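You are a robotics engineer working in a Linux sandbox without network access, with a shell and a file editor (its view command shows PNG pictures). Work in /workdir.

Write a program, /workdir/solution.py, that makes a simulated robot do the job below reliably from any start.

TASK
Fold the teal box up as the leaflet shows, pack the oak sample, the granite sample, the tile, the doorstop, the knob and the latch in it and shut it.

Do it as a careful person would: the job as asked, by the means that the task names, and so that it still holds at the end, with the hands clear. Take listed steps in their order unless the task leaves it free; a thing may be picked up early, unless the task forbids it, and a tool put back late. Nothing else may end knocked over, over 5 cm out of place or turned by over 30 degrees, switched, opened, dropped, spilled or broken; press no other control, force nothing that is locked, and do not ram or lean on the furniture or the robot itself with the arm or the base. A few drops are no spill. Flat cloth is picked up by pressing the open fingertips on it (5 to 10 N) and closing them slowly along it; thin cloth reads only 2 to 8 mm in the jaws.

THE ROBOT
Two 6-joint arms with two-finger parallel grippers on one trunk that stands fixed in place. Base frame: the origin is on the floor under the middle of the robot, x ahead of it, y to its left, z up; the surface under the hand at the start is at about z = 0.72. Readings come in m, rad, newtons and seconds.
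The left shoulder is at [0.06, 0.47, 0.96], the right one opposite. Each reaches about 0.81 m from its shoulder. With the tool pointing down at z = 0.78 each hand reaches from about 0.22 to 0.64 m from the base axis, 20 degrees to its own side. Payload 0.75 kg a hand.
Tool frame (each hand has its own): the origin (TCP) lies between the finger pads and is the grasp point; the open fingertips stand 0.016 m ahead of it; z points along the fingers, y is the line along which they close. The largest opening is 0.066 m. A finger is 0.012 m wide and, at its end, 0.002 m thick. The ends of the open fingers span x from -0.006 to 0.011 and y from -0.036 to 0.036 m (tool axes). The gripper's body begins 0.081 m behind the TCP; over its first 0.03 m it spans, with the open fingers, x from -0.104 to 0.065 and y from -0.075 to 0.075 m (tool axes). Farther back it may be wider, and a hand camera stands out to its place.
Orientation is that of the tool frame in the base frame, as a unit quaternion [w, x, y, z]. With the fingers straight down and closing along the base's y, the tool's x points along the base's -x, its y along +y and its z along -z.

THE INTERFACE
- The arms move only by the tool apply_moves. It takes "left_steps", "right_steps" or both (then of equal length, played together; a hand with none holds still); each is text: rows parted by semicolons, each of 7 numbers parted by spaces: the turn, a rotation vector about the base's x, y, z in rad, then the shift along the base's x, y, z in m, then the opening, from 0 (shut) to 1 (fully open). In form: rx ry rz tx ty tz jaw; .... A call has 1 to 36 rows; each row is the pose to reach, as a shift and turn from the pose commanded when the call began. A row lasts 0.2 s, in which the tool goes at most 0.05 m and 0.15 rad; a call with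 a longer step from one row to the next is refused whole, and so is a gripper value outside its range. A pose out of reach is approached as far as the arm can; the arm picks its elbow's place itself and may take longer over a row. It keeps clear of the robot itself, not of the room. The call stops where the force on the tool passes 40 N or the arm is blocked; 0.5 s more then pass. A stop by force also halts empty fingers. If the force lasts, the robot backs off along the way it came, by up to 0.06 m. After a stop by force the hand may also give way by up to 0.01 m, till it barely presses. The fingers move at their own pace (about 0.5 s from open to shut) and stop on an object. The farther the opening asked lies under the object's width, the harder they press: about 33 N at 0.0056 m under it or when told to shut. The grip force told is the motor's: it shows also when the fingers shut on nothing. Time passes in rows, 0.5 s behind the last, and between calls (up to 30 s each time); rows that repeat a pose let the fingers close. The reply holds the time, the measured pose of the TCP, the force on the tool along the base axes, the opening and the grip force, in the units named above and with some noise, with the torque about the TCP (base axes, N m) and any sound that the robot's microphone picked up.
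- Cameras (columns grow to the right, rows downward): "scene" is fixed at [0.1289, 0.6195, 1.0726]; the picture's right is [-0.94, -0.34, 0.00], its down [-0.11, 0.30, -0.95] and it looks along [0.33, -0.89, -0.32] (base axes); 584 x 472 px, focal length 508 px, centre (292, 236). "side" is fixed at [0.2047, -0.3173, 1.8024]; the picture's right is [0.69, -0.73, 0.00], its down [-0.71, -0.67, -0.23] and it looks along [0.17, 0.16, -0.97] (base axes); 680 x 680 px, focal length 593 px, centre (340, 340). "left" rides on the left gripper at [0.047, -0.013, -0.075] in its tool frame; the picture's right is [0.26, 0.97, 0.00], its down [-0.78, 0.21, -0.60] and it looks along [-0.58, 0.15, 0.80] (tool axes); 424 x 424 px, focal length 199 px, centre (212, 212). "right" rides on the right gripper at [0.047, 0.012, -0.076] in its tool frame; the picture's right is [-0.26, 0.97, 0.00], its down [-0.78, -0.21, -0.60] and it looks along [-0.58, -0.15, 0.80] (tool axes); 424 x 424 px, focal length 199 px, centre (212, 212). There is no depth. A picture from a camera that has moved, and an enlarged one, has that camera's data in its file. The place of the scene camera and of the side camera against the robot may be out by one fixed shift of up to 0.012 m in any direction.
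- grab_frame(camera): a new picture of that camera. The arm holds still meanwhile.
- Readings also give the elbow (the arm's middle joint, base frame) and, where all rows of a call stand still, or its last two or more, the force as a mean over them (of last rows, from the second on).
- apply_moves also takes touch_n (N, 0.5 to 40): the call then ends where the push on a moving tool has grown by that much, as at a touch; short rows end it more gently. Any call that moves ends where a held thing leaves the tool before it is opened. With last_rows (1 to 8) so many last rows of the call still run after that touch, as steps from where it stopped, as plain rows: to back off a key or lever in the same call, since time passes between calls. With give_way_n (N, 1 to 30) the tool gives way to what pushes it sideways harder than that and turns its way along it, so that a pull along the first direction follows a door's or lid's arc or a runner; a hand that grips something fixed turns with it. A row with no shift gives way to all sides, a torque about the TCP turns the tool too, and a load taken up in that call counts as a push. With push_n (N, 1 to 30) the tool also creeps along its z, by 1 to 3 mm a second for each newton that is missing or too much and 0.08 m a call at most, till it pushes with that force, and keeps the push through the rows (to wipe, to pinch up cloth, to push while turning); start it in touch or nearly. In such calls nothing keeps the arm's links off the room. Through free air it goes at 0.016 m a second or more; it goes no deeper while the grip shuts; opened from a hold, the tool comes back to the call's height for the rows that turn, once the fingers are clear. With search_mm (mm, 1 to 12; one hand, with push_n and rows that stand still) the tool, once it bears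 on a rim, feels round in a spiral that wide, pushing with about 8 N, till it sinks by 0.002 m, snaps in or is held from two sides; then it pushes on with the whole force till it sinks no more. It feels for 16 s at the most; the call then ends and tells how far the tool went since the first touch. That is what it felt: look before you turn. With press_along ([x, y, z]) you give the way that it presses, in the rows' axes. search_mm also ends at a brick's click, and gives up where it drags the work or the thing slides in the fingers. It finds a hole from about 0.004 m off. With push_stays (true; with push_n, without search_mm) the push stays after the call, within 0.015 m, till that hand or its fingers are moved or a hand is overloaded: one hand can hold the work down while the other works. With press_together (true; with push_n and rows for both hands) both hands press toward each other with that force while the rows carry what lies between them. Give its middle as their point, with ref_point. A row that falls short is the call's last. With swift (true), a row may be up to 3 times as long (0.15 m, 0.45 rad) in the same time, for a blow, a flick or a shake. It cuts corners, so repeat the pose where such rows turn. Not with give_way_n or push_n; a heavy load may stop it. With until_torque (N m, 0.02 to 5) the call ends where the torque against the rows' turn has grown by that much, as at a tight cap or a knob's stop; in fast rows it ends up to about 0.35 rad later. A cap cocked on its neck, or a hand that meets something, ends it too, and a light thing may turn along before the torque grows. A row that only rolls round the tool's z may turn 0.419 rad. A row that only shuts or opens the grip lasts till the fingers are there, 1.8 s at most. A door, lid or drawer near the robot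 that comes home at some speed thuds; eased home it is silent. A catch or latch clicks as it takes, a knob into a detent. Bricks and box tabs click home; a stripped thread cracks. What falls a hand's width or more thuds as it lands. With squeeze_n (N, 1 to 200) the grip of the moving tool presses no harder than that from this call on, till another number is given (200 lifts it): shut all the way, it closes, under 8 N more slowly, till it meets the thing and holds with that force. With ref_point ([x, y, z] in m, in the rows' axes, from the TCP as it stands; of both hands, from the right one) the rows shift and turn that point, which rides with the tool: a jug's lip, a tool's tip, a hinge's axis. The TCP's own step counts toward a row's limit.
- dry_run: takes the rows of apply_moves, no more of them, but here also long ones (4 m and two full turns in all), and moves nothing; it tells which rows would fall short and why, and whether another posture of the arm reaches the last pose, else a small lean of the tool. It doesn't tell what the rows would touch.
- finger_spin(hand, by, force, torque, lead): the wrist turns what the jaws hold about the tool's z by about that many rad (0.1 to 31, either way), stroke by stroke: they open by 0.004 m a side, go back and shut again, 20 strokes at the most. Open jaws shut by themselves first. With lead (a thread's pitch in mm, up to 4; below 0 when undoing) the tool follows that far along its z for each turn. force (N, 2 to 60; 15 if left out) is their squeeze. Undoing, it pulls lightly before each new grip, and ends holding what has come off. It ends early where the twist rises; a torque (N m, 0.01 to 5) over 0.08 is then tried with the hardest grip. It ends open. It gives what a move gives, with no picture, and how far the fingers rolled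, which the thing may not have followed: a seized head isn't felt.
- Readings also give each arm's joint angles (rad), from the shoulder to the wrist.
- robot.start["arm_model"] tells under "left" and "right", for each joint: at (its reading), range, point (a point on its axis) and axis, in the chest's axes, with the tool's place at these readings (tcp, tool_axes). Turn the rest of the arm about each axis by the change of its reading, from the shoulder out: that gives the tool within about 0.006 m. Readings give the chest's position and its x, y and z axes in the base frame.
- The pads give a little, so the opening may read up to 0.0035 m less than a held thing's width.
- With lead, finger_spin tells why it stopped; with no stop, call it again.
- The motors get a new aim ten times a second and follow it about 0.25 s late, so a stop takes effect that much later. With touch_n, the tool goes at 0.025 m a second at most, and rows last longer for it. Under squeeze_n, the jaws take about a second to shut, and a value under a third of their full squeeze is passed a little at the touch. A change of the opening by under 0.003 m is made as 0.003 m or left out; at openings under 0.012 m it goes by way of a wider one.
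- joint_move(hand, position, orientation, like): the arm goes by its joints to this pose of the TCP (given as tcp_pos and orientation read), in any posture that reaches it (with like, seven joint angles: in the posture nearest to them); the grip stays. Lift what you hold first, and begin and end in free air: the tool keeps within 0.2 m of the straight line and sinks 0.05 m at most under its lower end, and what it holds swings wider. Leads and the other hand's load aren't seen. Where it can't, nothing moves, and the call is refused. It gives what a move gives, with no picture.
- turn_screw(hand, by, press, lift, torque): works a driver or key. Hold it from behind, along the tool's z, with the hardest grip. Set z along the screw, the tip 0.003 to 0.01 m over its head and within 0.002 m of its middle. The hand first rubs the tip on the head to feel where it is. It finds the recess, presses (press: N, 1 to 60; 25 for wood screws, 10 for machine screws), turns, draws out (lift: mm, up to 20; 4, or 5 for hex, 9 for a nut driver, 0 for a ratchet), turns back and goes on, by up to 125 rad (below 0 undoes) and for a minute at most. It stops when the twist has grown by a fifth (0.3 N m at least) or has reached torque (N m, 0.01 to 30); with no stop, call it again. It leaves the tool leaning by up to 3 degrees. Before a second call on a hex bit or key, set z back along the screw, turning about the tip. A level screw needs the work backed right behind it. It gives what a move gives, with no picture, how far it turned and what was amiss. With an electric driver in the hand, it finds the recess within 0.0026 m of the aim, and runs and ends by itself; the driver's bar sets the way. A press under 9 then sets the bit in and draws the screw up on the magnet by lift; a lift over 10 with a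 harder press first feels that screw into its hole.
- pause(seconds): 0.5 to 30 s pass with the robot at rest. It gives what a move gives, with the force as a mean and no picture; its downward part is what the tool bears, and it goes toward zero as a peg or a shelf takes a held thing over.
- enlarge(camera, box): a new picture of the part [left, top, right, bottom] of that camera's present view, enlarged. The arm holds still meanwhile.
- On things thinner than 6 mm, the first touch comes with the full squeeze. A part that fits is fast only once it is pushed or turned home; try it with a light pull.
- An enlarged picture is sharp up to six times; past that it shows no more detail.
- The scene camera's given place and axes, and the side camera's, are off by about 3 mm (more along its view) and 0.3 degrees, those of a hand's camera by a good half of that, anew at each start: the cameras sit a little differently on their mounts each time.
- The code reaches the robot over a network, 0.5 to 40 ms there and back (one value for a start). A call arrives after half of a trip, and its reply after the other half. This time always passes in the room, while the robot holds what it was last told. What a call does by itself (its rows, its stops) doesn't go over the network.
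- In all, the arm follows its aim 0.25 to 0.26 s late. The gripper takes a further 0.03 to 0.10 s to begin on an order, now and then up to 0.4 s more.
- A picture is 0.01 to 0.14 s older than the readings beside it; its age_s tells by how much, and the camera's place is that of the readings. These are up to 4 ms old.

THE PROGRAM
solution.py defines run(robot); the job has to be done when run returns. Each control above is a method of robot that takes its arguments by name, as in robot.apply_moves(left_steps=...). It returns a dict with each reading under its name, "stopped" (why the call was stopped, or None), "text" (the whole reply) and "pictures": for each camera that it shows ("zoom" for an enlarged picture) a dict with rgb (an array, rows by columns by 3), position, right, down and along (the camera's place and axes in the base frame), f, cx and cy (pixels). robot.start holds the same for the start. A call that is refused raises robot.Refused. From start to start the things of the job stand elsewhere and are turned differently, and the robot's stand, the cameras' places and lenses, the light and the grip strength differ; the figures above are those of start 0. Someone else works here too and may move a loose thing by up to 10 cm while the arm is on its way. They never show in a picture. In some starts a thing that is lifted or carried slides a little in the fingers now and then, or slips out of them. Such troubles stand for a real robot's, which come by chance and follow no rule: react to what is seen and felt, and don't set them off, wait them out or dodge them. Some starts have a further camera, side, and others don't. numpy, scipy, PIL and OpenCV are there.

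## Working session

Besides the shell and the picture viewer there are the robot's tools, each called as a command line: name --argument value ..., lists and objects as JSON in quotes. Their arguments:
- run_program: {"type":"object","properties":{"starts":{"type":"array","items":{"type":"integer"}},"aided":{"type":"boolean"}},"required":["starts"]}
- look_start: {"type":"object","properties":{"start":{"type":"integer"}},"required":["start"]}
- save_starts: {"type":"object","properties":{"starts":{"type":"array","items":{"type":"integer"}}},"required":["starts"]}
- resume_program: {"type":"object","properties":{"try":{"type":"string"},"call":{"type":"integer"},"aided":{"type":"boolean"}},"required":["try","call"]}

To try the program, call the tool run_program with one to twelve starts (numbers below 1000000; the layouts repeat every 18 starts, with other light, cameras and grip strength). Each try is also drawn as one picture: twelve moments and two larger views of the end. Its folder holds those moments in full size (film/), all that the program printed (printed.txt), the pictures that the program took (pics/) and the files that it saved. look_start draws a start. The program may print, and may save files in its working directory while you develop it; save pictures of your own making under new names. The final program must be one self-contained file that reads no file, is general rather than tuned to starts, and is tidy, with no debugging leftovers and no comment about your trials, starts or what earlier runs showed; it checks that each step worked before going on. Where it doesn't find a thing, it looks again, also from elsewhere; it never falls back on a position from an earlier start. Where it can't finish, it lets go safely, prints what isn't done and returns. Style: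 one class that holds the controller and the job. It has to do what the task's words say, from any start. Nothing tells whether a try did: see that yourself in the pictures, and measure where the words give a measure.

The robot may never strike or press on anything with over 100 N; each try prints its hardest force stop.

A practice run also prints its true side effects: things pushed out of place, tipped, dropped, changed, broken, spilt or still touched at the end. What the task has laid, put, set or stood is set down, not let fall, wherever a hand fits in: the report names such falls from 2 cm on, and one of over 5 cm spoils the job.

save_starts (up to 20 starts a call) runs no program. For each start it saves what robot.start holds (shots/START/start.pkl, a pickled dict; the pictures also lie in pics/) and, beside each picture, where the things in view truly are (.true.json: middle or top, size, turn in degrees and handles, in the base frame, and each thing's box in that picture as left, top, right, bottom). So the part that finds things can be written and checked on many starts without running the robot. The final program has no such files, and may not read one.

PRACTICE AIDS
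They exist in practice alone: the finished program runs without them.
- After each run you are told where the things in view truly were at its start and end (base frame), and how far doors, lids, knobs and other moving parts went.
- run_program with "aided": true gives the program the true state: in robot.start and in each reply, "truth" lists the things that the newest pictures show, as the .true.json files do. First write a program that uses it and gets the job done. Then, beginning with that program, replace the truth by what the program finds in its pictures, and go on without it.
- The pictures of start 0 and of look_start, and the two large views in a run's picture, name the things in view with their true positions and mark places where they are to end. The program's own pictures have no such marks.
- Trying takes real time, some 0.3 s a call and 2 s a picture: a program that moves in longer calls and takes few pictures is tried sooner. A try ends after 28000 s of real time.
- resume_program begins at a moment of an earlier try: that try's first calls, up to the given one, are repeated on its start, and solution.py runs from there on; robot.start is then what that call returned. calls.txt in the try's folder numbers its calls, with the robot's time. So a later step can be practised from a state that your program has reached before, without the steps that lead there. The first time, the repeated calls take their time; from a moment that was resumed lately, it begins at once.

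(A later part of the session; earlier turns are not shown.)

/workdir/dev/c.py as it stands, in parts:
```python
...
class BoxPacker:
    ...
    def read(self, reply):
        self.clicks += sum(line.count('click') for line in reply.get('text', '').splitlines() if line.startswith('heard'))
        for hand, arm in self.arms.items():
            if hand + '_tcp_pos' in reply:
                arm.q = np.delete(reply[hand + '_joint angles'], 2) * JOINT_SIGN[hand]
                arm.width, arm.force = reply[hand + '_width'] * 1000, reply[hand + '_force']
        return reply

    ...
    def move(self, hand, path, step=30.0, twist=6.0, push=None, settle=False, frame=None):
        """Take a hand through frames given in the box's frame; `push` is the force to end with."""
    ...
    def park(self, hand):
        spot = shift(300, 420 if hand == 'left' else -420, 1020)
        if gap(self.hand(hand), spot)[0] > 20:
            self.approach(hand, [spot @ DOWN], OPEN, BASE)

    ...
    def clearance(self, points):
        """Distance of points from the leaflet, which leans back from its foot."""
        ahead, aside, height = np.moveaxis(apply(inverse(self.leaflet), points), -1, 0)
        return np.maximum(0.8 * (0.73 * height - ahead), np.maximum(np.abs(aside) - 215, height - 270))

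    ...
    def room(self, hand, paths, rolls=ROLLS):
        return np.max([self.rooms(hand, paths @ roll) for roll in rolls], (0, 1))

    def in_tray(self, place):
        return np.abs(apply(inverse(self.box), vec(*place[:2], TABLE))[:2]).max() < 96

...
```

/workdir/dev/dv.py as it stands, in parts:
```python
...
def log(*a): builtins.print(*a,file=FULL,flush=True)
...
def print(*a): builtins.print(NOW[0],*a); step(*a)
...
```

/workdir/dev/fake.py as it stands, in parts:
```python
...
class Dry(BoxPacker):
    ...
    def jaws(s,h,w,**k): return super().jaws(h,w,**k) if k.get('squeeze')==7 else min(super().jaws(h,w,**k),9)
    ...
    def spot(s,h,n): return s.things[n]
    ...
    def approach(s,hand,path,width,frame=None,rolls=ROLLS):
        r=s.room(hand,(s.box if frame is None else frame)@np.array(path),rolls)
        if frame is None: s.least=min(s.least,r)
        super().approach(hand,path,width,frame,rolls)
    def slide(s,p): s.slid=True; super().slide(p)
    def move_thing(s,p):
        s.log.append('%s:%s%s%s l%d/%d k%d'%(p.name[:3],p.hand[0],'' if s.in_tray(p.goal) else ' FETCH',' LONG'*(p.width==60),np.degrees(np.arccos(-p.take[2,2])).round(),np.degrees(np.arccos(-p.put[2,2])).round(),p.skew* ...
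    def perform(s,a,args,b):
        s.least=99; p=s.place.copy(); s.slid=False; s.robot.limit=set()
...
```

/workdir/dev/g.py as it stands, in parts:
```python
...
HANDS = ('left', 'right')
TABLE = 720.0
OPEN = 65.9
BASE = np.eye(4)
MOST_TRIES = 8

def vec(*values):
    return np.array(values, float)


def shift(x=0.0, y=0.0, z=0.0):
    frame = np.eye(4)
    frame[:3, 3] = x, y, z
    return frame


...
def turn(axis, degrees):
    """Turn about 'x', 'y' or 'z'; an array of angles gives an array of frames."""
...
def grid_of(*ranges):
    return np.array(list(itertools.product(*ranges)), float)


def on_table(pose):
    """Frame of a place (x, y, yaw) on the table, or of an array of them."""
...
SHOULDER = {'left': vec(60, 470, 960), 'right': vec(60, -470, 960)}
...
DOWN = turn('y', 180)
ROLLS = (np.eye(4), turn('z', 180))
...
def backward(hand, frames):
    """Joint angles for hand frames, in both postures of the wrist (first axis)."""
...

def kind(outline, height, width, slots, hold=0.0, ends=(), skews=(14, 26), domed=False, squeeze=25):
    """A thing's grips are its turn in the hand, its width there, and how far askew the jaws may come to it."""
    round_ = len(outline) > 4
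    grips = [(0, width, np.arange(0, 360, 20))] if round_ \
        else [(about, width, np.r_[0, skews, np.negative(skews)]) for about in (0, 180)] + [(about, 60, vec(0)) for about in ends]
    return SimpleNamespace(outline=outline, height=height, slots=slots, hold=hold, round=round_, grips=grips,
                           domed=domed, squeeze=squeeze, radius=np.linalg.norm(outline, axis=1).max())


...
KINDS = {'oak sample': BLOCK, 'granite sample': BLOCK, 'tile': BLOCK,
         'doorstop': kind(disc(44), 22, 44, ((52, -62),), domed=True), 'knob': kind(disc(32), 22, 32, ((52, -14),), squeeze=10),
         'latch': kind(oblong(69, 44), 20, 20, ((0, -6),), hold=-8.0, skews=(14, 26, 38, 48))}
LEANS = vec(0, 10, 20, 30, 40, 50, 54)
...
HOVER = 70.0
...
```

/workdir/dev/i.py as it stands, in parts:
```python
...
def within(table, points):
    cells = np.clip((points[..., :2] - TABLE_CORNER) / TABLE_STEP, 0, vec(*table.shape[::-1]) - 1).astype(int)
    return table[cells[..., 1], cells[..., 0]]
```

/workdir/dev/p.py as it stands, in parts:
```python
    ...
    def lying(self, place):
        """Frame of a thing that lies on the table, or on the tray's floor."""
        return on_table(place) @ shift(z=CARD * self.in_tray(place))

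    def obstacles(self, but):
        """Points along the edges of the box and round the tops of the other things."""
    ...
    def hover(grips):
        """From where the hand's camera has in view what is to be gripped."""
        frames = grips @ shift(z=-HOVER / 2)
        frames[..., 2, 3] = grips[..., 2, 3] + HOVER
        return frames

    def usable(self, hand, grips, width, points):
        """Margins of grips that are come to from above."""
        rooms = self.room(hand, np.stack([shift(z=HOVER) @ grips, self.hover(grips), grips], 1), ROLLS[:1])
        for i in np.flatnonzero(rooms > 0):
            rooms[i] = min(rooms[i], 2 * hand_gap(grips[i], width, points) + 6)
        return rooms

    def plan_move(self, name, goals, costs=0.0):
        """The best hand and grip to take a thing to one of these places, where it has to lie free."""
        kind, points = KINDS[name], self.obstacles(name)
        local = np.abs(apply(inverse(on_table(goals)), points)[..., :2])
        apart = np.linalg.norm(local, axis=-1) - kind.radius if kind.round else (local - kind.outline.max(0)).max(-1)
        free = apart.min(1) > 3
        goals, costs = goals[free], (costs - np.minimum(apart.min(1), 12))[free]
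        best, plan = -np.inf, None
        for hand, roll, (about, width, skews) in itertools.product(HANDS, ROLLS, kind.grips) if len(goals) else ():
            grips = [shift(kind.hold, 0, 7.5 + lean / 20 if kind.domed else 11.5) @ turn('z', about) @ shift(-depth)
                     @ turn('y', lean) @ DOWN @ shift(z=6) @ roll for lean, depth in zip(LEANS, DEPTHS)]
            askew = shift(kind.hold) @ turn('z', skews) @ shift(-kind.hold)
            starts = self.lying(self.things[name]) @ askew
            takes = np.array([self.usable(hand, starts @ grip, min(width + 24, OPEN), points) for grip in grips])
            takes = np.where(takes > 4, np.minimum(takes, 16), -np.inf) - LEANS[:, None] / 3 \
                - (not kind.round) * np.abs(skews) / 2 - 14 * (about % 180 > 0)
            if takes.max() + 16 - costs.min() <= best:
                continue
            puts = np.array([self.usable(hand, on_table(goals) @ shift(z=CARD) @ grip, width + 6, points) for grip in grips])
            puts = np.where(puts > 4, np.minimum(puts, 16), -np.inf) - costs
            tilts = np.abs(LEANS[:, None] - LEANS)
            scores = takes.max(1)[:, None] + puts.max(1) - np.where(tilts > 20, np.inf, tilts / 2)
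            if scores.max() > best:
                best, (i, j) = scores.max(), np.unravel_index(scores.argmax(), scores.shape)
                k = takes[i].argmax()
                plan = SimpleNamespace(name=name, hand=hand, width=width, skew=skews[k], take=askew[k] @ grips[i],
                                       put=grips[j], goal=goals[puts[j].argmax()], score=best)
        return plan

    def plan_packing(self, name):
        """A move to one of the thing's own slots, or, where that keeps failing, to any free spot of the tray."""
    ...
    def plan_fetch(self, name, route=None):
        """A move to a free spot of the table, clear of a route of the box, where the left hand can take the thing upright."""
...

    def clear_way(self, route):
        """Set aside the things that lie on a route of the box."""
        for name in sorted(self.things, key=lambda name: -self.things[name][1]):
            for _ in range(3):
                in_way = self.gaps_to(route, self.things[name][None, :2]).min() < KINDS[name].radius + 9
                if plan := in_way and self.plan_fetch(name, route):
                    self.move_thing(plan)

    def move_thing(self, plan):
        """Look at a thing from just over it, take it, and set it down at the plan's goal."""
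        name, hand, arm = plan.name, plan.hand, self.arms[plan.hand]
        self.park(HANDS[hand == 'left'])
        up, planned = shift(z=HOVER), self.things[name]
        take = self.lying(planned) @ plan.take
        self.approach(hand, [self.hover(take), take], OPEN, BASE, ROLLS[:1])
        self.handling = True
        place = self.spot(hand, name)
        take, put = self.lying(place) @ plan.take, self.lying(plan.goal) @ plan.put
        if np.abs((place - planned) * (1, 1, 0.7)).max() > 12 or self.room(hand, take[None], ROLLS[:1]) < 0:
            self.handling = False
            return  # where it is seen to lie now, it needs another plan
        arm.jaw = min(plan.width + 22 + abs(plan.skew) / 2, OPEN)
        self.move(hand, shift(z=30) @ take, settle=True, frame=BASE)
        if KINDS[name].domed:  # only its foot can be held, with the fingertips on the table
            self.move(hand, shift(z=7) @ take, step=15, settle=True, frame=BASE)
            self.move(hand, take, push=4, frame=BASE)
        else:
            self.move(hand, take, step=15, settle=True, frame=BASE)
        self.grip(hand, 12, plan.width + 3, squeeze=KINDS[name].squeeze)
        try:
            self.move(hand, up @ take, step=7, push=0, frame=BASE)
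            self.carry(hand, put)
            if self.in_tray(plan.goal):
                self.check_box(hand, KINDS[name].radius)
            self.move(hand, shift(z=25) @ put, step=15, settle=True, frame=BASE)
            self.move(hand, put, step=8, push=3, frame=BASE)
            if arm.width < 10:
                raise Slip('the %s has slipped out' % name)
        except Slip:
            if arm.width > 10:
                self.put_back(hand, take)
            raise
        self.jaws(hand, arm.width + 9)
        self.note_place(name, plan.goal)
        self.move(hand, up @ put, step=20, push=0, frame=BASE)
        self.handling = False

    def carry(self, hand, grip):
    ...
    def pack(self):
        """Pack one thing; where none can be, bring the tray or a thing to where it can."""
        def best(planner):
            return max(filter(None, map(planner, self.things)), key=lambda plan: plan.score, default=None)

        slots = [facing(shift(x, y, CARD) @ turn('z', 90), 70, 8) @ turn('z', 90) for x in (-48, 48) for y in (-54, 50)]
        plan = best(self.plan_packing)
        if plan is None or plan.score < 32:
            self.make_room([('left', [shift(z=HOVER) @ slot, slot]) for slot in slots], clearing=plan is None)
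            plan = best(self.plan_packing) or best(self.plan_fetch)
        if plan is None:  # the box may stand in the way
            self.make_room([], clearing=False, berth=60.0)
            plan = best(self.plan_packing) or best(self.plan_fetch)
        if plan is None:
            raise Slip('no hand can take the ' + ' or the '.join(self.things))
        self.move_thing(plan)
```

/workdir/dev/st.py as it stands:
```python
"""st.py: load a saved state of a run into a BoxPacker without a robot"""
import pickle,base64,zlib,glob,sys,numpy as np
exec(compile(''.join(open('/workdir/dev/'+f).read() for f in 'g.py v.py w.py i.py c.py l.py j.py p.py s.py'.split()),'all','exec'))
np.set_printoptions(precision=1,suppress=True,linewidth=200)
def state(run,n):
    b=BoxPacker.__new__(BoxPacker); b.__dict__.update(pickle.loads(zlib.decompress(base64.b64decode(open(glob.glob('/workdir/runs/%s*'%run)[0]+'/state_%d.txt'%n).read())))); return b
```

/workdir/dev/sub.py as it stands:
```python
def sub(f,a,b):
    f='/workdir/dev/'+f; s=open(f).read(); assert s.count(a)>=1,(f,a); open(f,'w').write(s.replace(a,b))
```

View /workdir/runs/077_start64/film.png

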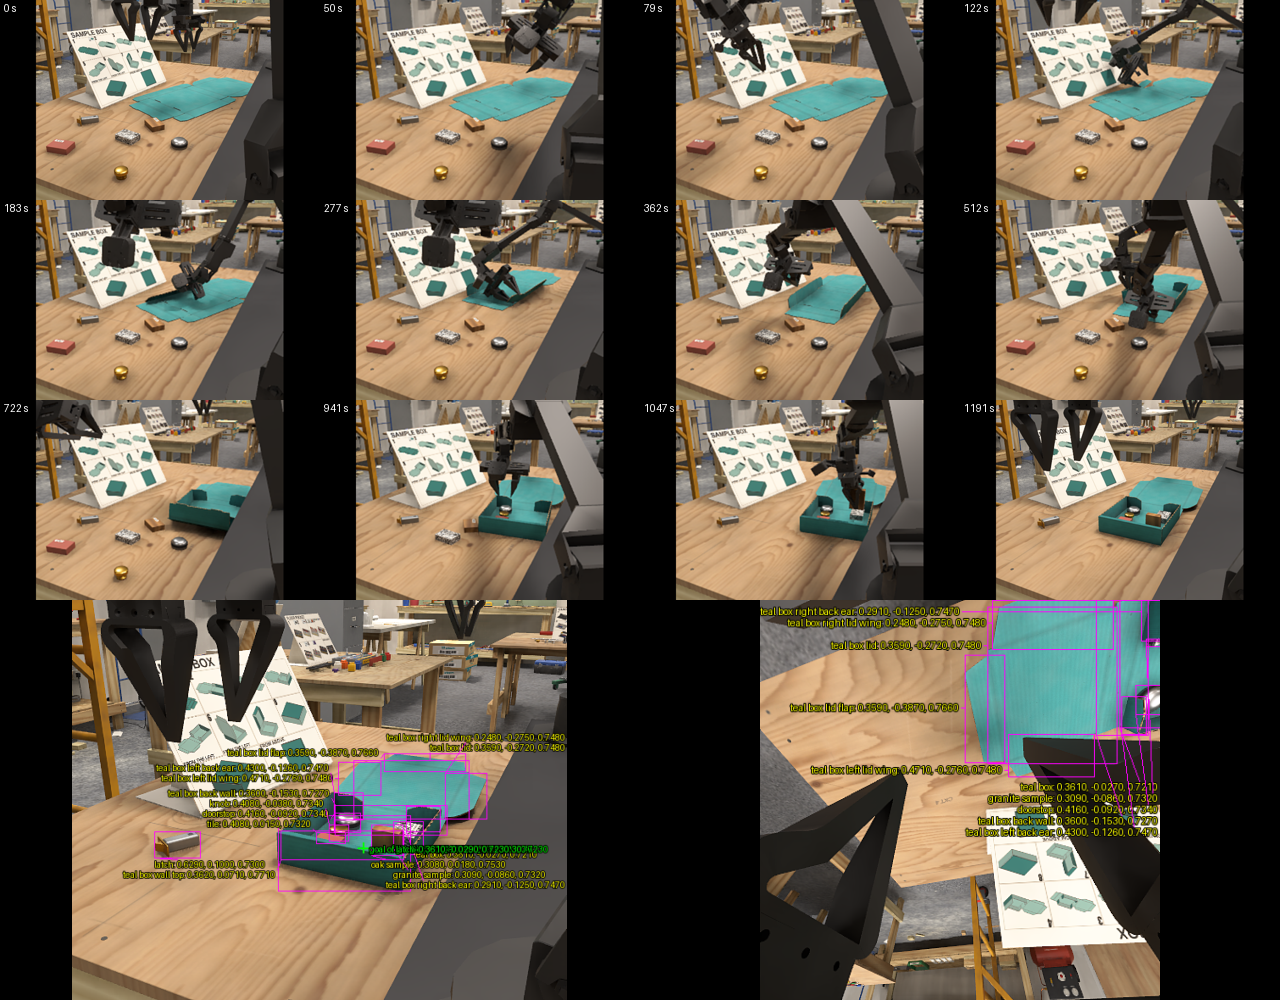

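```bash
cd /workdir/dev; cat show.py; cat i.py; head -3 ../runs/077_start64/steps.txt | cut -c1-200; ./fl 077_start64 "565 pack" "ZZZ" 200 | grep " l \|spot"
```

```text
"""show.py run call [call..]: the views with the state that was believed just after"""
exec(open('/workdir/dev/o.py').read())
R=glob.glob('/workdir/runs/%s*'%sys.argv[1])[0]; L=pickle.load(open(R+'/log.pkl','rb')); rec=[r for r in L['rec'] if 'n' in r]
pics=sorted(f for f in glob.glob(R+'/pics/*.png') if '/000_' not in f)
def getview(n):
    i=[r['n'] for r in rec].index(n); r=rec[i]; v=make_view(loadpic(pics[i+len(pics)-len(rec)]),r['hand'],r['q']); set_camera(v,r['state'][ERRORS[r['hand']]]); return v,r
def true_state(r):
    s=r['state'].copy(); s[PLACE]=r['tplace']; s[BENDS]=[r['tb'].get(n,0) for n in NAMES]; return s
if __name__=='__main__' and len(sys.argv)>2:
    ims=[]
    for a in sys.argv[2:]:
        v,r=getview(int(a.rstrip('t'))); s=true_state(r) if a[-1]=='t' else r['state']
        ims.append(draw(v,s,1.4*424/v.image.shape[0],a+' %s %.2f %d'%(r['by'],*agreement([v],state_frames(s)))))
    grid(ims,3,'/tmp/a.png')


# ---------------------------------------------------------------- seeing the things and the leaflet
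GREY, RED, YELLOW, RUDDY, WHITE, EDGY = range(6)
MAP_STEP = 1.5


def colours(view):
    """How grey, red, yellow, ruddy, white and edgy each pixel is, judged against the wood of the table."""
    logs = np.log(view.image + 8)
    wood = np.median(logs[view.shows < 0], axis=0) if (view.shows < 0).sum() > 2000 else np.log((200, 162, 120))
    red, green, blue = np.moveaxis(logs - wood, -1, 0)
    u, v = red - green, green - blue
    grey = np.clip((-1.5 * u - 2.2 * v - 0.35) / 0.3, 0, 1) * (u > -0.5)
    slope = np.linalg.norm(np.gradient(logs, axis=(0, 1)), axis=0).max(2)
    yellow = (v - 1.45 * u - 0.2) / 0.25 * (v > 0)
    filled = cv2.morphologyEx(yellow, cv2.MORPH_CLOSE, cv2.getStructuringElement(cv2.MORPH_ELLIPSE, (21, 21)))
    yellow = np.where(green > 0.1, filled, yellow)  # brass is white where it gleams
    layers = [grey, (u - 0.75 * v - 0.15) / 0.2, yellow, (u - 0.6 * v - 0.01) / 0.06,
              grey * np.clip((green + 0.25) / 0.2, 0, 1)]
    return [(np.clip(layer, 0, 1) * (view.shows <= 0)).astype(np.float32) for layer in layers] \
        + [np.clip(slope / 0.06, 0, 1).astype(np.float32)]


def patch(layer, weight, length, width, middle=(0, 0), round_=False, margin=9.0):
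    """Points that should have a colour, and points round them that should not: x, y, layer, weight."""
    points = grid_of(*(np.arange(-60, 61, 3.0),) * 2)
    beyond = np.linalg.norm(points, axis=1) - length / 2 if round_ else (np.abs(points) - (length / 2, width / 2)).max(1)
    parts = ((points[beyond < -0.5], weight), (points[(beyond > 0.5) & (beyond < margin)], -weight))
    return np.concatenate([np.c_[part + middle, np.tile((layer, share / len(part)), (len(part), 1))] for part, share in parts])


def contour(weight, outline):
    points = along_outline(outline, 3, EDGY)
    return np.c_[points, np.full(len(points), weight / len(points))]


# What each thing looks like from above, and at which height that is best seen. A good match scores about one.
LABEL = (26, 10, (11.5, -13))
LOOKS = {'tile': (14, np.r_[patch(RED, 1.2, 60, 42), patch(RED, -0.1, *LABEL, margin=4)]),
         'granite sample': (9, patch(GREY, 1, 60, 42)),
         'doorstop': (9, patch(GREY, 1.1, 44, 44, round_=True)),
         'latch': (9, np.r_[patch(GREY, 0.9, 54, 18, (-7, 0)), patch(YELLOW, 0.35, 8, 44, (23, 0))]),
         'knob': (14, patch(YELLOW, 1.35, 32, 32, round_=True)),
         'oak sample': (18, np.r_[patch(WHITE, 0.5, *LABEL, margin=6), patch(RUDDY, 0.4, 60, 42), patch(RED, -0.8, 60, 42),
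                                  contour(0.35, oblong(60, 42))])}
LIKE_ENOUGH = 0.6


def colour_map(views, low, high, height):
    """The views' colours on a level over the table; what is grey and runs out of a view is left out of it."""
    cells = np.stack(np.meshgrid(*(np.arange(a, b, MAP_STEP) for a, b in zip(low, high)), TABLE + height), -1)[:, :, 0]
    total, weights = np.zeros((6, *cells.shape[:2]), np.float32), np.full(cells.shape[:2], 1e-9, np.float32)
    for view in views:
        pixels = project(view, cells)
        layers = np.array([pick(layer, pixels) for layer in view.colours])
        known = pick(view.known, pixels)
        down = view.camera[:3, 3] - cells
        known *= (down[..., 2] / np.linalg.norm(down, axis=-1)) ** 6
        total += layers * known
        weights += known
    return total / np.maximum(weights, 0.05)


def prepare(view, fingers):
    view.colours, view.fingers = colours(view), fingers
    other = (view.colours[GREY] + view.colours[YELLOW] > 0.5) | fingers
    other = cv2.morphologyEx(other.astype(np.uint8), cv2.MORPH_OPEN, np.ones((3, 3)))
    labels = cv2.connectedComponents(np.pad(other, 1, constant_values=1))[1][1:-1, 1:-1]
    view.known = cv2.erode((labels != 1).astype(np.float32), np.ones((5, 5)), borderValue=0)
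    return view


def likeness(layers, low, look, places):
    scores = np.zeros(len(places))
    for layer in np.unique(look[:, 2]).astype(int):
        part = look[look[:, 2] == layer]
        for rows in np.array_split(np.arange(len(places)), len(places) // 4000 + 1):
            points = apply(on_table(places[rows]), part[:, :3] * (1, 1, 0))
            scores[rows] += pick(layers[layer], (points[..., :2] - low) / MAP_STEP) @ part[:, 3]
    return scores


def best_match(name, layers, low, others, table):
    """Likeness and place of what looks most like a thing, beside the others that have been found."""
    look = LOOKS[name][1]
    marks = cv2.blur(layers[int(look[0, 2])], (7, 7))[::4, ::4]
    seeds = np.argwhere(marks > 0.45)[:, ::-1] * 4 * MAP_STEP + low
    seeds = seeds[within(table, seeds) > -15]
    for other, place in others.items():
        local = apply(inverse(on_table(place)), np.insert(seeds, 2, 0, 1))[:, :2]
        seeds = seeds[np.abs(local / KINDS[other].outline.max(0)).max(1) > 1]
    if len(seeds) == 0:
        return 0.0, vec(0, 0, 0)
    turns = [0] if KINDS[name].round else range(0, 360, 15)
    middle = look[(look[:, 2] == look[0, 2]) & (look[:, 3] > 0)][:, :2].mean(0)
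    places = np.concatenate([np.c_[seeds - turn('z', yaw)[:2, :2] @ middle, [yaw] * len(seeds)] for yaw in turns])
    for step in (2.0, 0.7):
        place = places[likeness(layers, low, look, places).argmax()]
        places = place + step * grid_of(range(-4, 5), range(-4, 5), range(-8, 9, 2) if len(turns) > 1 else [0])
    scores = likeness(layers, low, look, places)
    return scores.max(), places[scores > scores.max() - 0.01].mean(0)


def find_things(views, names, table, low, high):
    """Places of those of these things that are seen within a part of the table; the best matches are taken first."""
    maps = {height: colour_map(views, low, high, height) for height in {LOOKS[name][0] for name in names}}
    found = {}
    for _ in names:
        matches = {name: best_match(name, maps[LOOKS[name][0]], low, found, table) for name in names if name not in found}
        name = max(matches, key=lambda name: matches[name][0])
        if matches[name][0] < LIKE_ENOUGH:
            break
        found[name] = matches[name][1]
    return found


def find_leaflet(views):
    """Frame of the middle of the leaflet's foot, and how well the pictures bear it out."""
    sheet = grid_of(range(8, 130, 30), range(-195, 196, 26))
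    beside = np.r_[grid_of([-10, -25], range(-195, 196, 13)), grid_of([8, 38, 68], [-245, -235, -225, 225, 235, 245])]
    points = np.r_[sheet, beside]
    points = np.c_[points, np.maximum(points[:, 0], 0) / 0.73]
    weights = np.r_[np.ones(len(sheet)), -np.ones(len(beside))] / len(sheet)
    places = grid_of(range(450, 800, 15), range(-500, 400, 25), range(-30, 31, 6))
    for step in (1.0, 0.3, None):
        scores = 0
        for view in views:
            merit = view.colours[WHITE] - 0.5 * (view.shows < 0)
            scores = scores + pick(merit, project(view, apply(on_table(places), points))) @ weights
        place = places[scores.argmax()]
        if step:
            places = place + step * grid_of(range(-15, 16, 5), range(-32, 33, 8), range(-6, 7, 2))
    return place, scores.max()


# Which hand looks at which point of the table, in one round of a search after the other.
SEARCH_SPOTS = ((('left', 300, 150), ('left', 450, 150), ('left', 600, 150)),
                (('left', 370, 280), ('left', 530, 280), ('right', 300, -120), ('right', 450, -120), ('right', 600, -120)),
                (('left', 230, 100), ('left', 370, 20), ('left', 530, 20), ('left', 680, 200), ('right', 520, -330)))
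TABLE_CORNER, TABLE_STEP = vec(0, -1000), 5


def table_map(views):
    """For each spot of the table's level, how far it lies within the table's edge."""
    cells = np.stack(np.meshgrid(np.arange(0, 1000, TABLE_STEP), np.arange(-1000, 700, TABLE_STEP), TABLE), -1)[:, :, 0]
    votes = 0
    for view in views:
        top = np.where(view.fingers, 0, np.where((view.shows != 0) & (view.colours[YELLOW] < 0.3), 1, -1.5))
        down = view.camera[:3, 3] - cells
        votes = votes + pick(top.astype(np.float32), project(view, cells)) * (down[..., 2] / np.linalg.norm(down, axis=-1)) ** 2
    mask = cv2.morphologyEx((votes > 0.15).astype(np.uint8), cv2.MORPH_OPEN, np.ones((9, 9)))
    parts = cv2.findContours(mask, cv2.RETR_EXTERNAL, cv2.CHAIN_APPROX_SIMPLE)[0]
    outline = np.concatenate([part for part in parts if cv2.contourArea(part) > 0.2 * max(map(cv2.contourArea, parts))])
    mask = cv2.fillConvexPoly(np.zeros_like(mask), cv2.convexHull(outline), 1)
    return TABLE_STEP * (cv2.distanceTransform(mask, cv2.DIST_L2, 5) - cv2.distanceTransform(1 - mask, cv2.DIST_L2, 5))


def within(table, points):
    cells = np.clip((points[..., :2] - TABLE_CORNER) / TABLE_STEP, 0, vec(*table.shape[::-1]) - 1).astype(int)
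    return table[cells[..., 1], cells[..., 0]]
44 ready [426 -236 -23] err[-5.7 6.9 0.3] leaflet[630 -203]  things tile[-13 9 2] knob[-10 6] gran[-6 6 2] door[-9 4] latc[-3 7 1] oak [-8 6 2]
44 tip_ear be+ w62.3 (63 err[-7 9 0]  a[0.98 0.98]) | be+ 22
63 raise_side be+ w42.6 >[390 -240 -24] (80 err[-8 8 1]  a[0.96 0.96]) | s+ 28
588 spot latch by[0.2 -4.1 1.2] err[-10.6 -2.1 1.0]
590 l move w65.7 e[1 0 -0] F[9 -8 -4] box[8 -5 0 0] 
591 l move w66.1 e[6 -4 21] F[-11 9 10] box[8 -5 0 0] 
592 l move w65.7 e[-1 1 0] F[9 -8 -3] box[8 -5 0 0] 
606 spot latch by[2.4 -6.9 -0.9] err[-2.9 7.9 0.4]
609 l move w65.7 e[1 0 3] F[8 -7 -5] box[8 -8 0 0] 
610 l move w66.1 e[6 -5 19] F[-8 5 12] box[8 -8 0 0] 
611 l move w65.7 e[0 -1 1] F[6 -7 -5] box[8 -8 0 0] 
```

```bash
cd /workdir/dev; python3 show.py 077_start64 507 527 548 2>&1 | tail -3; python3 - <<'E'
from st import *
for n,name in ((502,'latch'),(523,'oak sample'),(544,'oak sample')):
    b=state('077_start64',n); b.attempt=0
    p=b.plan_packing(name) or b.plan_fetch(name)
    take=b.lying(b.things[name])@p.take
    print(n,name,b.things[name],'skew',p.skew,'lean',np.degrees(np.arccos(-p.take[2,2])),'width',p.width,'score',p.score,'q',backward('left',take)[0].round(2).tolist(),'room',b.room('left',take[None],ROLLS[:1]))
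print(b.arms['left'].errors*1000,b.arms['right'].errors*1000)
E
```

```text
502 latch [635.7  98.7  44.7] skew -48 lean 39.99999999999999 width 20 score -12.034043903706348 q [-0.7, 1.19, 0.8, 0.67, 0.67, 2.06] room 7.299289429626987
523 oak sample [431.7  44.2 306.4] skew 0.0 lean 10.000000000000012 width 60 score 15.02320706754224 q [-0.79, 1.07, 0.89, -0.18, 1.21, -1.36] room 37.560108159443885
544 oak sample [434.   43.4 304.5] skew 0.0 lean 10.000000000000012 width 60 score 15.0232070675416 q [-0.79, 1.09, 0.85, -0.18, 1.24, -1.33] room 33.48319795091448
[  -10.3     3.9    -7.3    62.1    73.6    57.3  -672.5  -218.7 -2731.6     1.1    -1.1     1.4] [   -8.3    -9.3    10.4    61.      5.4    52.8 -2302.6  1609.6 -1175.3     0.2     2.2     3.3]
```

View /tmp/a.png

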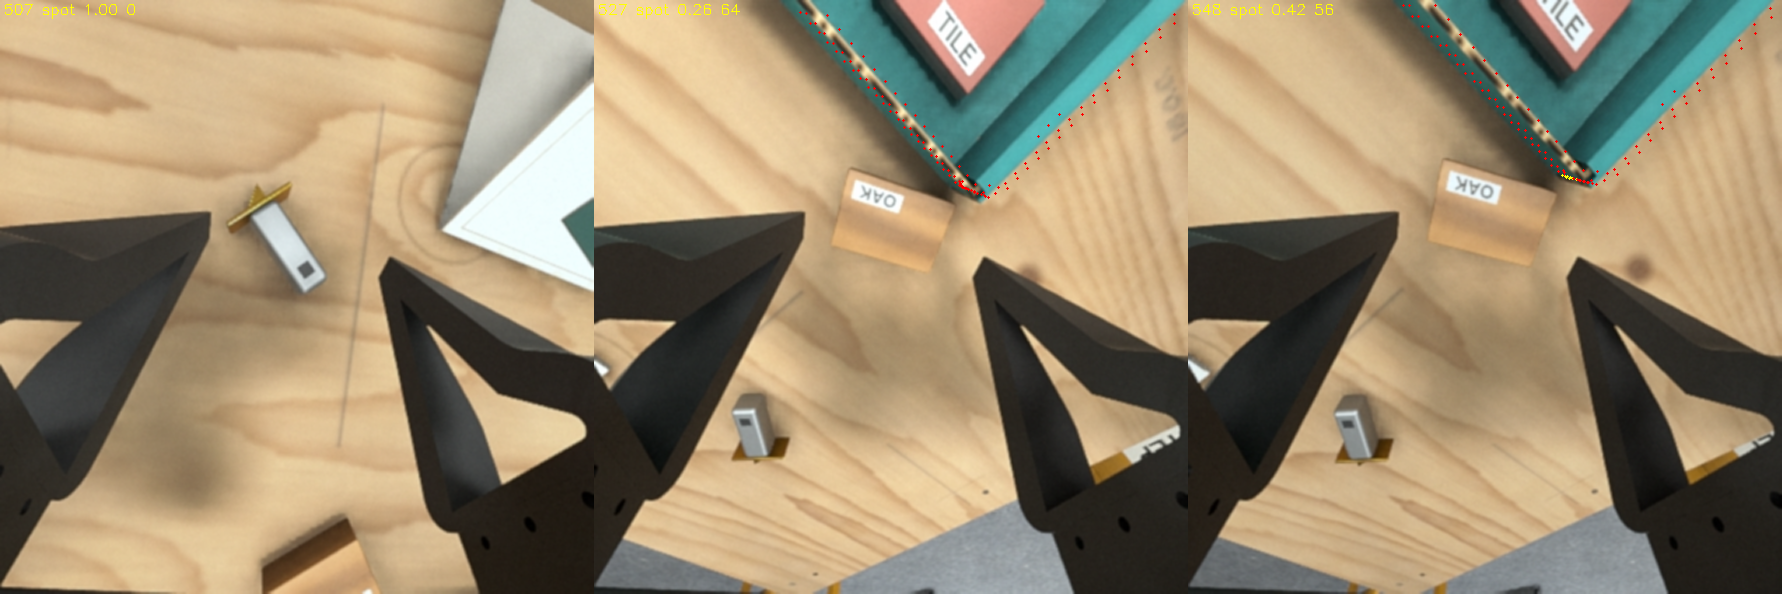

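```bash
cd /workdir/dev; time ./dry; python3 - <<'E'
import re
for l in sorted(open('/tmp/dry.txt'),key=lambda l:int(l.split()[0])):
    print(l.split()[0],len(re.findall(r'\[\d+,',l)),' '.join(m for m in re.findall(r'\w{3}:[lr](?: FETCH)?(?: LONG)? l\d+/\d+ k-?\d+',l) if 'FETCH' in m or 'LONG' in m or not re.search(r' l[0-3]?0/\d+ k-?0',m)))
E
```

```text
0 7 til:l FETCH l20/20 k0 doo:l FETCH l0/0 k0 lat:l l30/30 k-48
1 6 til:l FETCH l0/0 k0 lat:r FETCH l40/50 k0 doo:l FETCH l20/20 k0 oak:l FETCH l10/10 k0
2 11 oak:l FETCH l0/0 k0 til:l FETCH l40/40 k14 lat:l FETCH l10/10 k0
3 9 til:l l10/10 k14
4 8 gra:l FETCH l30/30 k0 lat:l FETCH l0/0 k0 oak:l FETCH l30/30 k0
5 11 gra:l l20/20 k-26
6 10 
7 11 kno:r l40/40 k0 til:r l30/20 k14
8 8 
9 6 oak:l FETCH l0/0 k0 doo:l FETCH l10/10 k0 lat:l l40/30 k-14
10 9 oak:l LONG l20/10 k0 lat:l l50/30 k-48
11 9 lat:l FETCH l0/0 k0 oak:l FETCH l0/0 k0 doo:l FETCH l0/0 k0 gra:r l30/20 k-26
12 9 oak:r l20/20 k14 til:l l30/20 k26
13 10 
14 10 gra:l l10/10 k-14 til:l l40/20 k-26
15 9 gra:l FETCH l0/0 k0 til:l FETCH l20/20 k-14 lat:r FETCH l20/40 k0 kno:l l40/40 k0 oak:l l20/20 k26
16 8 
17 6 doo:l FETCH l0/0 k0 oak:l FETCH l10/10 k0
real	1m43.423s
user	3m7.278s
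sys	0m14.163s
```

```bash
cd /workdir/dev; python3 - <<'E'
from sub import sub
sub('g.py',"ends=(), skews=(14, 26), domed=False","ends=(), domed=False")
sub('g.py',"np.r_[0, skews, np.negative(skews)])","vec(0, 14, 26, -14, -26))")
sub('g.py',", hold=-8.0, skews=(14, 26, 38, 48))",", hold=-8.0)")
sub('g.py',"MOST_TRIES = 8","MOST_TRIES = 10")
sub('p.py',"""        for hand, roll, (about, width, skews) in itertools.product(HANDS, ROLLS, kind.grips) if len(goals) else ():
""","""        tight = self.in_tray(self.things[name]) or self.attempt > 4  # by its ends, a block barely goes between the fingers
        for hand, roll, (about, width, skews) in itertools.product(HANDS, ROLLS, kind.grips[:4 if tight else 2]) if len(goals) else ():
""")
sub('p.py',"""                                       put=grips[j], goal=goals[puts[j].argmax()], score=best)""","""                                       put=grips[j], goal=goals[puts[j].argmax()], score=best, means=self.lift_over)""")
sub('p.py',"""    def clear_way(self, route):""","""    def plan_drag(self, name):
        \"\"\"A way to draw a flat-topped thing along the table, to where it lies freer or nearer to a hand.\"\"\"
        kind, place, points = KINDS[name], self.things[name], self.obstacles(name)
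        hand = min(HANDS, key=lambda hand: np.linalg.norm(place[:2] - SHOULDER[hand][:2]))
        lengths = np.arange(0, 141, 10)[:, None]
        ways = place + lengths[..., None] * turn('z', np.arange(0, 360, 15))[:, :3, 0]
        gaps = np.minimum.reduce([cKDTree(points[points[:, 2] < TABLE + 35, :2]).query(ways[..., :2])[0],
                                  within(self.table, ways), self.clearance(on_table(ways)[..., :3, 3])]) - kind.radius
        far = np.maximum(np.linalg.norm(ways[..., :2] - SHOULDER[hand][:2], axis=-1) - 530, 0)
        merits = np.where(np.minimum.accumulate(gaps) > min(gaps[0, 0], 4) - 1, np.minimum(gaps, 35) - far / 3 - lengths / 12, -np.inf)
        goal = ways.reshape(-1, 3)[merits.argmax()]
        headings, leans = grid_of(range(0, 360, 15), LEANS).T
        tips = np.concatenate([shift(kind.hold, 0, kind.height) @ turn('z', headings) @ turn('y', leans) @ DOWN @ turn('z', roll)
                               for roll in (90, -90)])
        rooms = np.minimum(*(self.usable(hand, on_table(end) @ tips, 0, points) for end in (place, goal)))
        scores = np.where(rooms > 4, np.minimum(rooms, 16) - np.tile(leans, 2) / 3, -np.inf)
        if kind.round or self.in_tray(place) or merits.max() < merits[0, 0] + 3 or np.isinf(scores.max()):
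            return None
        return SimpleNamespace(name=name, hand=hand, take=tips[scores.argmax()], goal=goal, score=scores.max(), means=self.drag)

    def clear_way(self, route):""")
s=open('p.py').read()
a=s.index("    def move_thing(self, plan):"); b=s.index("        arm.jaw = min(plan.width + 22")
s=s[:a]+'''    def move_thing(self, plan):
        """Look at a thing from just over it and bring it to the plan's goal; if it lies elsewhere now, it needs another plan."""
        hand, planned = plan.hand, self.things[plan.name]
        self.park(HANDS[hand == 'left'])
        take = self.lying(planned) @ plan.take
        self.approach(hand, [self.hover(take), take], OPEN, BASE, ROLLS[:1])
        self.handling = True
        place = self.spot(hand, plan.name)
        take = self.lying(place) @ plan.take
        if np.abs((place - planned) * (1, 1, 0.7)).max() < 12 and self.room(hand, take[None], ROLLS[:1]) > 0:
            plan.means(plan, take)
        self.handling = False

    def drag(self, plan, take):
        hand, put = plan.hand, self.lying(plan.goal) @ plan.take
        self.jaws(hand, 0)
        self.move(hand, shift(z=12) @ take, settle=True, frame=BASE)
        self.move(hand, take, step=6, push=6, frame=BASE)
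        self.move(hand, put, step=8, frame=BASE)
        self.things[plan.name] = plan.goal
        self.move(hand, shift(z=40) @ put, step=15, push=0, frame=BASE)

    def lift_over(self, plan, take):
        name, hand, arm = plan.name, plan.hand, self.arms[plan.hand]
        up, put = shift(z=HOVER), self.lying(plan.goal) @ plan.put
'''+s[b:]
s=s.replace("""        self.move(hand, up @ put, step=20, push=0, frame=BASE)
        self.handling = False
""","""        self.move(hand, up @ put, step=20, push=0, frame=BASE)
""")
s=s.replace("""clearing=plan is None)
            plan = best(self.plan_packing) or best(self.plan_fetch)
""","""clearing=plan is None)
            plan = best(self.plan_packing) or best(self.plan_fetch) or best(self.plan_drag)
""")
s=s.replace("""berth=60.0)
            plan = best(self.plan_packing) or best(self.plan_fetch)
""","""berth=60.0)
            plan = best(self.plan_packing) or best(self.plan_fetch) or best(self.plan_drag)
""")
open('p.py','w').write(s)
sub('fake.py',"""    def move_thing(s,p):
""","""    def move_thing(s,p):
        if not hasattr(p,'put'): s.log.append('%s:%s DRAG l%d/%d k0'%(p.name[:3],p.hand[0],np.degrees(np.arccos(-p.take[2,2])).round(),np.linalg.norm(p.goal-s.things[p.name]))); return super().move_thing(p)
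""")
E
cat > dry2 <<'E'
#!/bin/bash
python3 - <<'PY'
import re
for l in sorted(open('/tmp/dry.txt'),key=lambda l:int(l.split()[0]) if l[0].isdigit() else -1):
    print(l.split()[0],len(re.findall(r'\[\d+,',l)),' '.join(m for m in re.findall(r'\w{3}:[lr](?: FETCH| DRAG)?(?: LONG)? l\d+/\d+ k-?\d+',l) if 'DRAG' in m or 'LONG' in m or not re.search(r' l[0-3]?0/\d+ k-?0',m)))
PY
E
chmod +x dry2; ./dry; ./dry2; ./mk dev bend_wing 077_start64 502
```

```text
0 7 lat:l FETCH l54/54 k-26
1 6 lat:r FETCH l40/50 k0
2 11 til:l FETCH l40/40 k14
3 9 til:l l10/10 k14
4 8 
5 11 gra:l l20/20 k-26
6 10 
7 11 kno:r l40/40 k0 til:r l30/20 k14
8 8 
9 6 lat:l l40/30 k-14
10 9 oak:l DRAG l0/80 k0 oak:l l10/10 k-14 lat:l DRAG l30/139 k0
11 9 gra:r l30/20 k-26
12 9 oak:r l20/20 k14 til:l l30/20 k26
13 10 
14 10 gra:l l10/10 k-14 til:l l40/20 k-26
15 9 til:l FETCH l20/20 k-14 kno:l l40/40 k0 oak:l l20/20 k26
16 8 
17 6 
```

resume_program --try "077_start64" --call 502 --aided true

```text
start 64: the program ran to its end; ended at 1405 s after 228 calls; force stops 0; side effects: none; picture: runs/078_start64/film.png
truly, at the start (base frame, m): teal box middle [0.432, -0.243, 0.721], turned 157.0 degrees; oak sample middle [0.431, 0.028, 0.729], turned -38.0 degrees; teal box inside top [0.431, -0.244, 0.723], turned 157.0 degrees; granite sample middle [0.464, 0.131, 0.729], turned 172.0 degrees; tile middle [0.595, 0.255, 0.729], turned 10.0 degrees; doorstop middle [0.317, 0.102, 0.731], turned -146.0 degrees; knob middle [0.385, 0.285, 0.731], turned -137.0 degrees; latch middle [0.639, 0.092, 0.73], turned 44.0 degrees; teal box right front ear middle [0.371, -0.078, 0.721], turned to -0.0 degrees (shut 90.0, open 0.0); teal box right side middle [0.32, -0.195, 0.721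], turned to 0.0 degrees (shut 90.0, open 0.0); teal box front wall middle [0.481, -0.127, 0.721], turned to -0.0 degrees (shut 90.0, open 0.0); teal box wall top middle [0.492, -0.101, 0.721], turned to -0.0 degrees (shut 90.0, open 0.0); teal box inner wall middle [0.503, -0.076, 0.721], turned to 0.0 degrees (shut 90.0, open 0.0); teal box right back ear middle [0.271, -0.31, 0.721], turned to 0.0 degrees (shut 90.0, open 0.0); teal box left front ear middle [0.593, -0.173, 0.721], turned to -0.0 degrees (shut 90.0, open 0.0); teal box left side middle [0.543, -0.29, 0.721], turned to 0.0 degrees (shut 90.0, open 0.0)
truly, at the end (base frame, m): teal box middle [0.35, -0.103, 0.721], turned -172.0 degrees; oak sample middle [0.313, -0.099, 0.732], turned 7.0 degrees; teal box inside top [0.35, -0.105, 0.723], turned -172.0 degrees; granite sample middle [0.306, -0.169, 0.732], turned -82.0 degrees; tile middle [0.391, -0.057, 0.732], turned 98.0 degrees; doorstop middle [0.413, -0.159, 0.734], turned 82.0 degrees; knob middle [0.398, -0.109, 0.734], turned -37.0 degrees; latch middle [0.327, -0.048, 0.733], turned -171.0 degrees; teal box right back ear middle [0.295, -0.21, 0.746], turned to 89.6 degrees (shut 90.0, open 0.0); teal box back wall middle [0.364, -0.204, 0.746], turned to 89.7 degrees (shut 90.0, open 0.0); teal box left back ear middle [0.432, -0.191, 0.746], turned to 89.7 degrees (shut 90.0, open 0.0); teal box lid middle [0.351, -0.108, 0.767], turned to 92.2 degrees (shut 90.0, open 0.0); teal box right lid wing middle [0.259, -0.118, 0.748], turned to 89.4 degrees (shut 90.0, open 0.0); teal box right side middle [0.254, -0.116, 0.746], turned to 89.4 degrees (shut 90.0, open 0.0)
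truly, parts that move: teal box right front ear turns from 90 (shut) to 0 (open) degrees: -0 at the start, -6.4 to 157.9 on the way, 89.6 at the end; teal box right side turns from 90 (shut) to 0 (open) degrees: 0 at the start, -0.1 to 138.5 on the way, 89.4 at the end; teal box front wall turns from 90 (shut) to 0 (open) degrees: -0 at the start, -0.7 to 90.9 on the way, 89.5 at the end; teal box wall top turns from 90 (shut) to 0 (open) degrees: -0 at the start, -0.2 to 103.4 on the way, 81.1 at the end; teal box inner wall turns from 90 (shut) to 0 (open) degrees: 0 at the start, 0 to 108.8 on the way, 97.9 at the end; teal box right back ear turns from 90 (shut) to 0 (open) degrees: 0 at the start, -6.2 to 158.4 on the way, 89.6 at the end; teal box left front ear turns from 90 (shut) to 0 (open) degrees: -0 at the start, -7.7 to 157.5 on the way, 89.6 at the end; teal box left side turns from 90 (shut) to 0 (open) degrees: 0 at the start, -0.1 to 139.7 on the way, 88.6 at the end
684 The box is folded, packed and shut.
684 END calls 730 t 1405 cpu 29 {'oak ': '-36 9 12', 'gran': '-53 -59 12', 'tile': '47 40 12', 'door': '55 -64 14', 'knob': '47 -13 14', 'latc': '-15 58 13'} front 90 back 90 lid 92 tuck 88 w+ 89 w- 89
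```

```bash
cd /workdir/dev; cut -c1-250 ../runs/078_start64/steps.txt; ./fl 078_start64 "502 pack" "bend_wing" 120 | grep -v "^[0-9]* pack" | head -70
```

```text
502 pack  oak :l[-7 8 3] oak :l[-5 8 2] w0.0 | 
518 pack  oak :l[-9 9 3] w41.0 | 
539 pack  w2.7 >[350 -20 0] (559 err[-10 6 1]  a[0.98 0.98]) latc:l[-7 7 2] w0.0 | 
571 pack  latc:l[-8 8 0] w19.0 | 
590 pack  latc:l[-7 5 1] w19.4 (615 err[-8 10 0]  a[0.98 0.98]) | 
615 bend_wing w+ w2.7 >[350 -40 8] (632 err[-8 8 1]  a[0.97 0.97]) w4.6 (649 err[-6 6 1]  a[0.99 0.99]) | back 17 w+ 90 tuck -7
649 bend_wing w- w3.8 (667 err[-7 8 1]  a[0.97 0.97]) | w- 90
667 bend_tuck  w1.9 (684 err[-9 8 1]  a[0.96 0.96]) | tuck 75
684 swing_lid  w3.0 >[340 -100 8] (702 err[-9 7 1]  a[0.97 0.97]) things knob[-3 7] latc[-9 7 1] door[-2 5] tile[-9 6 10] gran[-7 4 2] oak [-7 5 2] (728 err[-8 4 1] w+ 101/89 a[0.95 0.95]) | back 90 lid 92 tuck 88
The box is folded, packed and shut.
END calls 730 t 1405 cpu 29 {'oak ': '-36 9 12', 'gran': '-53 -59 12', 'tile': '47 40 12', 'door': '55 -64 14', 'knob': '47 -13 14', 'latc': '-15 58 13'} front 90 back 90 lid 92 tuck 88 w+ 89 w- 89
== 502 pack 
506 spot oak sample by[9.3 12.1 -19.5] err[-7.1 8.1 2.7]
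510 spot oak sample by[1.8 -0.0 -0.9] err[-5.3 8.1 1.8]
511 l jaws 0 w0.0 e[-1 1 -7] F[3 -4 1] box[4 -6 -1 0] 
515 l move w0.0 e[-1 -2 3] F[1 -1 2] box[4 -6 -1 0] 
516 l move w0.0 e[-1 -1 2] F[-6 10 11] box[4 -6 -1 0] 
517 l move w0.0 e[-3 -2 3] F[4 -6 2] box[4 -6 -1 0] 
518 l move w0.0 e[3 -2 4] F[1 0 -3] box[4 -6 -1 0] 
== 518 pack 
522 spot oak sample by[-3.9 -0.1 1.0] err[-8.9 8.6 2.7]
525 l move w65.7 e[0 -1 -1] F[1 -1 2] box[4 -6 -1 0] 
528 l move w65.7 e[2 0 1] F[-4 5 2] box[4 -6 -1 0] 
529 l jaws 0 w41.0 e[3 -1 1] F[-3 3 3] box[4 -6 -1 0] 
530 l move w41.0 e[2 -2 2] F[2 -3 -4] box[4 -6 -1 0] 
536 l move w41.0 e[0 2 -5] F[-3 7 1] box[4 -6 -1 0] 
537 l move w41.0 e[0 0 -0] F[-2 6 5] box[4 -6 -1 0] 
538 l jaws 50 w50.2 e[-2 1 -3] F[-2 6 2] box[4 -6 -1 0] 
539 l move w50.2 e[-1 -1 2] F[0 0 -2] box[4 -6 -1 0]  oak (-36 11)
== 539 pack 
544 glance by[-1.5 -0.0 -0.3] err[-6.3 5.0 0.9] 
548 r move w25.8 e[0 -1 -3] F[1 -1 1] box[6 -6 -1 0] 
549 r jaws 0 w2.7 e[0 -1 -3] F[2 1 6] box[8 -5 -1 0] 
550 r move w3.0 e[-3 0 -3] F[-7 -5 2] box[9 -7 0 0] 
551 r move w3.0 e[-4 0 -3] F[-8 -6 1] box[52 26 -7 0] 
552 r move w2.7 e[-1 1 -1] F[-2 -1 7] box[11 -4 0 0] 
553 r jaws 22 w21.7 e[0 1 -3] F[-7 -6 2] box[11 -4 0 0] 
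554 r move w21.7 e[3 -3 4] F[0 -1 -3] box[11 -4 0 0] 
559 survey at[351 -18 1] by[1 2 1] err[-10.0 5.5 0.6] agree[0.98 0.98] 
563 spot latch by[-3.4 0.4 0.8] err[-6.8 7.1 1.5]
564 l jaws 0 w0.0 e[-6 0 -6] F[-3 2 1] box[10 -6 -1 0] 
568 l move w0.0 e[-2 0 -2] F[10 -7 -4] box[10 -6 -1 0] 
569 l move w0.0 e[2 -1 2] F[0 0 10] box[10 -6 -1 0] 
570 l move w0.0 e[-2 0 3] F[5 -3 3] box[10 -6 -1 0] 
571 l move w0.0 e[-3 3 0] F[3 -1 -3] box[10 -6 -1 0] 
== 571 pack 
575 spot latch by[-1.6 3.3 -1.6] err[-8.2 8.0 0.2]
579 l move w41.4 e[-3 1 -3] F[1 -1 1] box[10 -6 -1 0] 
580 l move w41.4 e[0 0 -0] F[-6 4 2] box[10 -6 -1 0] 
581 l jaws 0 w19.0 e[2 -1 -1] F[-2 1 2] box[10 -6 -1 0] 
582 l move w19.0 e[2 0 1] F[3 -2 -4] box[10 -6 -1 0] 
587 l move w19.0 e[0 1 0] F[3 -3 -3] box[10 -6 -1 0] 
588 l move w19.0 e[-1 -2 -2] F[-3 2 4] box[10 -6 -1 0] 
589 l jaws 28 w28.1 e[0 -3 -2] F[-2 2 3] box[10 -6 -1 0] 
590 l move w28.1 e[0 -1 -1] F[0 0 -4] box[10 -6 -1 0] 
== 590 pack 
594 spot latch by[0.5 -3.0 -0.3] err[-7.5 5.0 0.7]
597 l move w42.2 e[2 2 0] F[3 -3 -2] box[10 -6 -1 0] 
600 l move w42.2 e[0 0 0] F[3 -3 -2] box[10 -6 -1 0] 
601 l jaws 0 w19.4 e[0 0 0] F[3 -4 -1] box[10 -6 -1 0] 
602 l move w19.4 e[0 -1 -1] F[-1 1 -5] box[10 -6 -1 0] 
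607 l move w19.4 e[1 0 1] F[0 0 -4] box[10 -6 -1 0] 
608 l move w19.4 e[0 2 -0] F[-4 6 5] box[10 -6 -1 0] 
609 l jaws 28 w28.1 e[1 -1 0] F[-1 1 2] box[10 -4 -1 0] 
610 l move w28.1 e[0 -1 0] F[0 -1 -2] box[10 -4 -1 0]  latc(-15 61)
615 survey at[353 -12 0] by[2 6 -0] err[-8.4 9.7 0.4] agree[0.98 0.98] w+ -3/0
== 615 bend_wing w+
```

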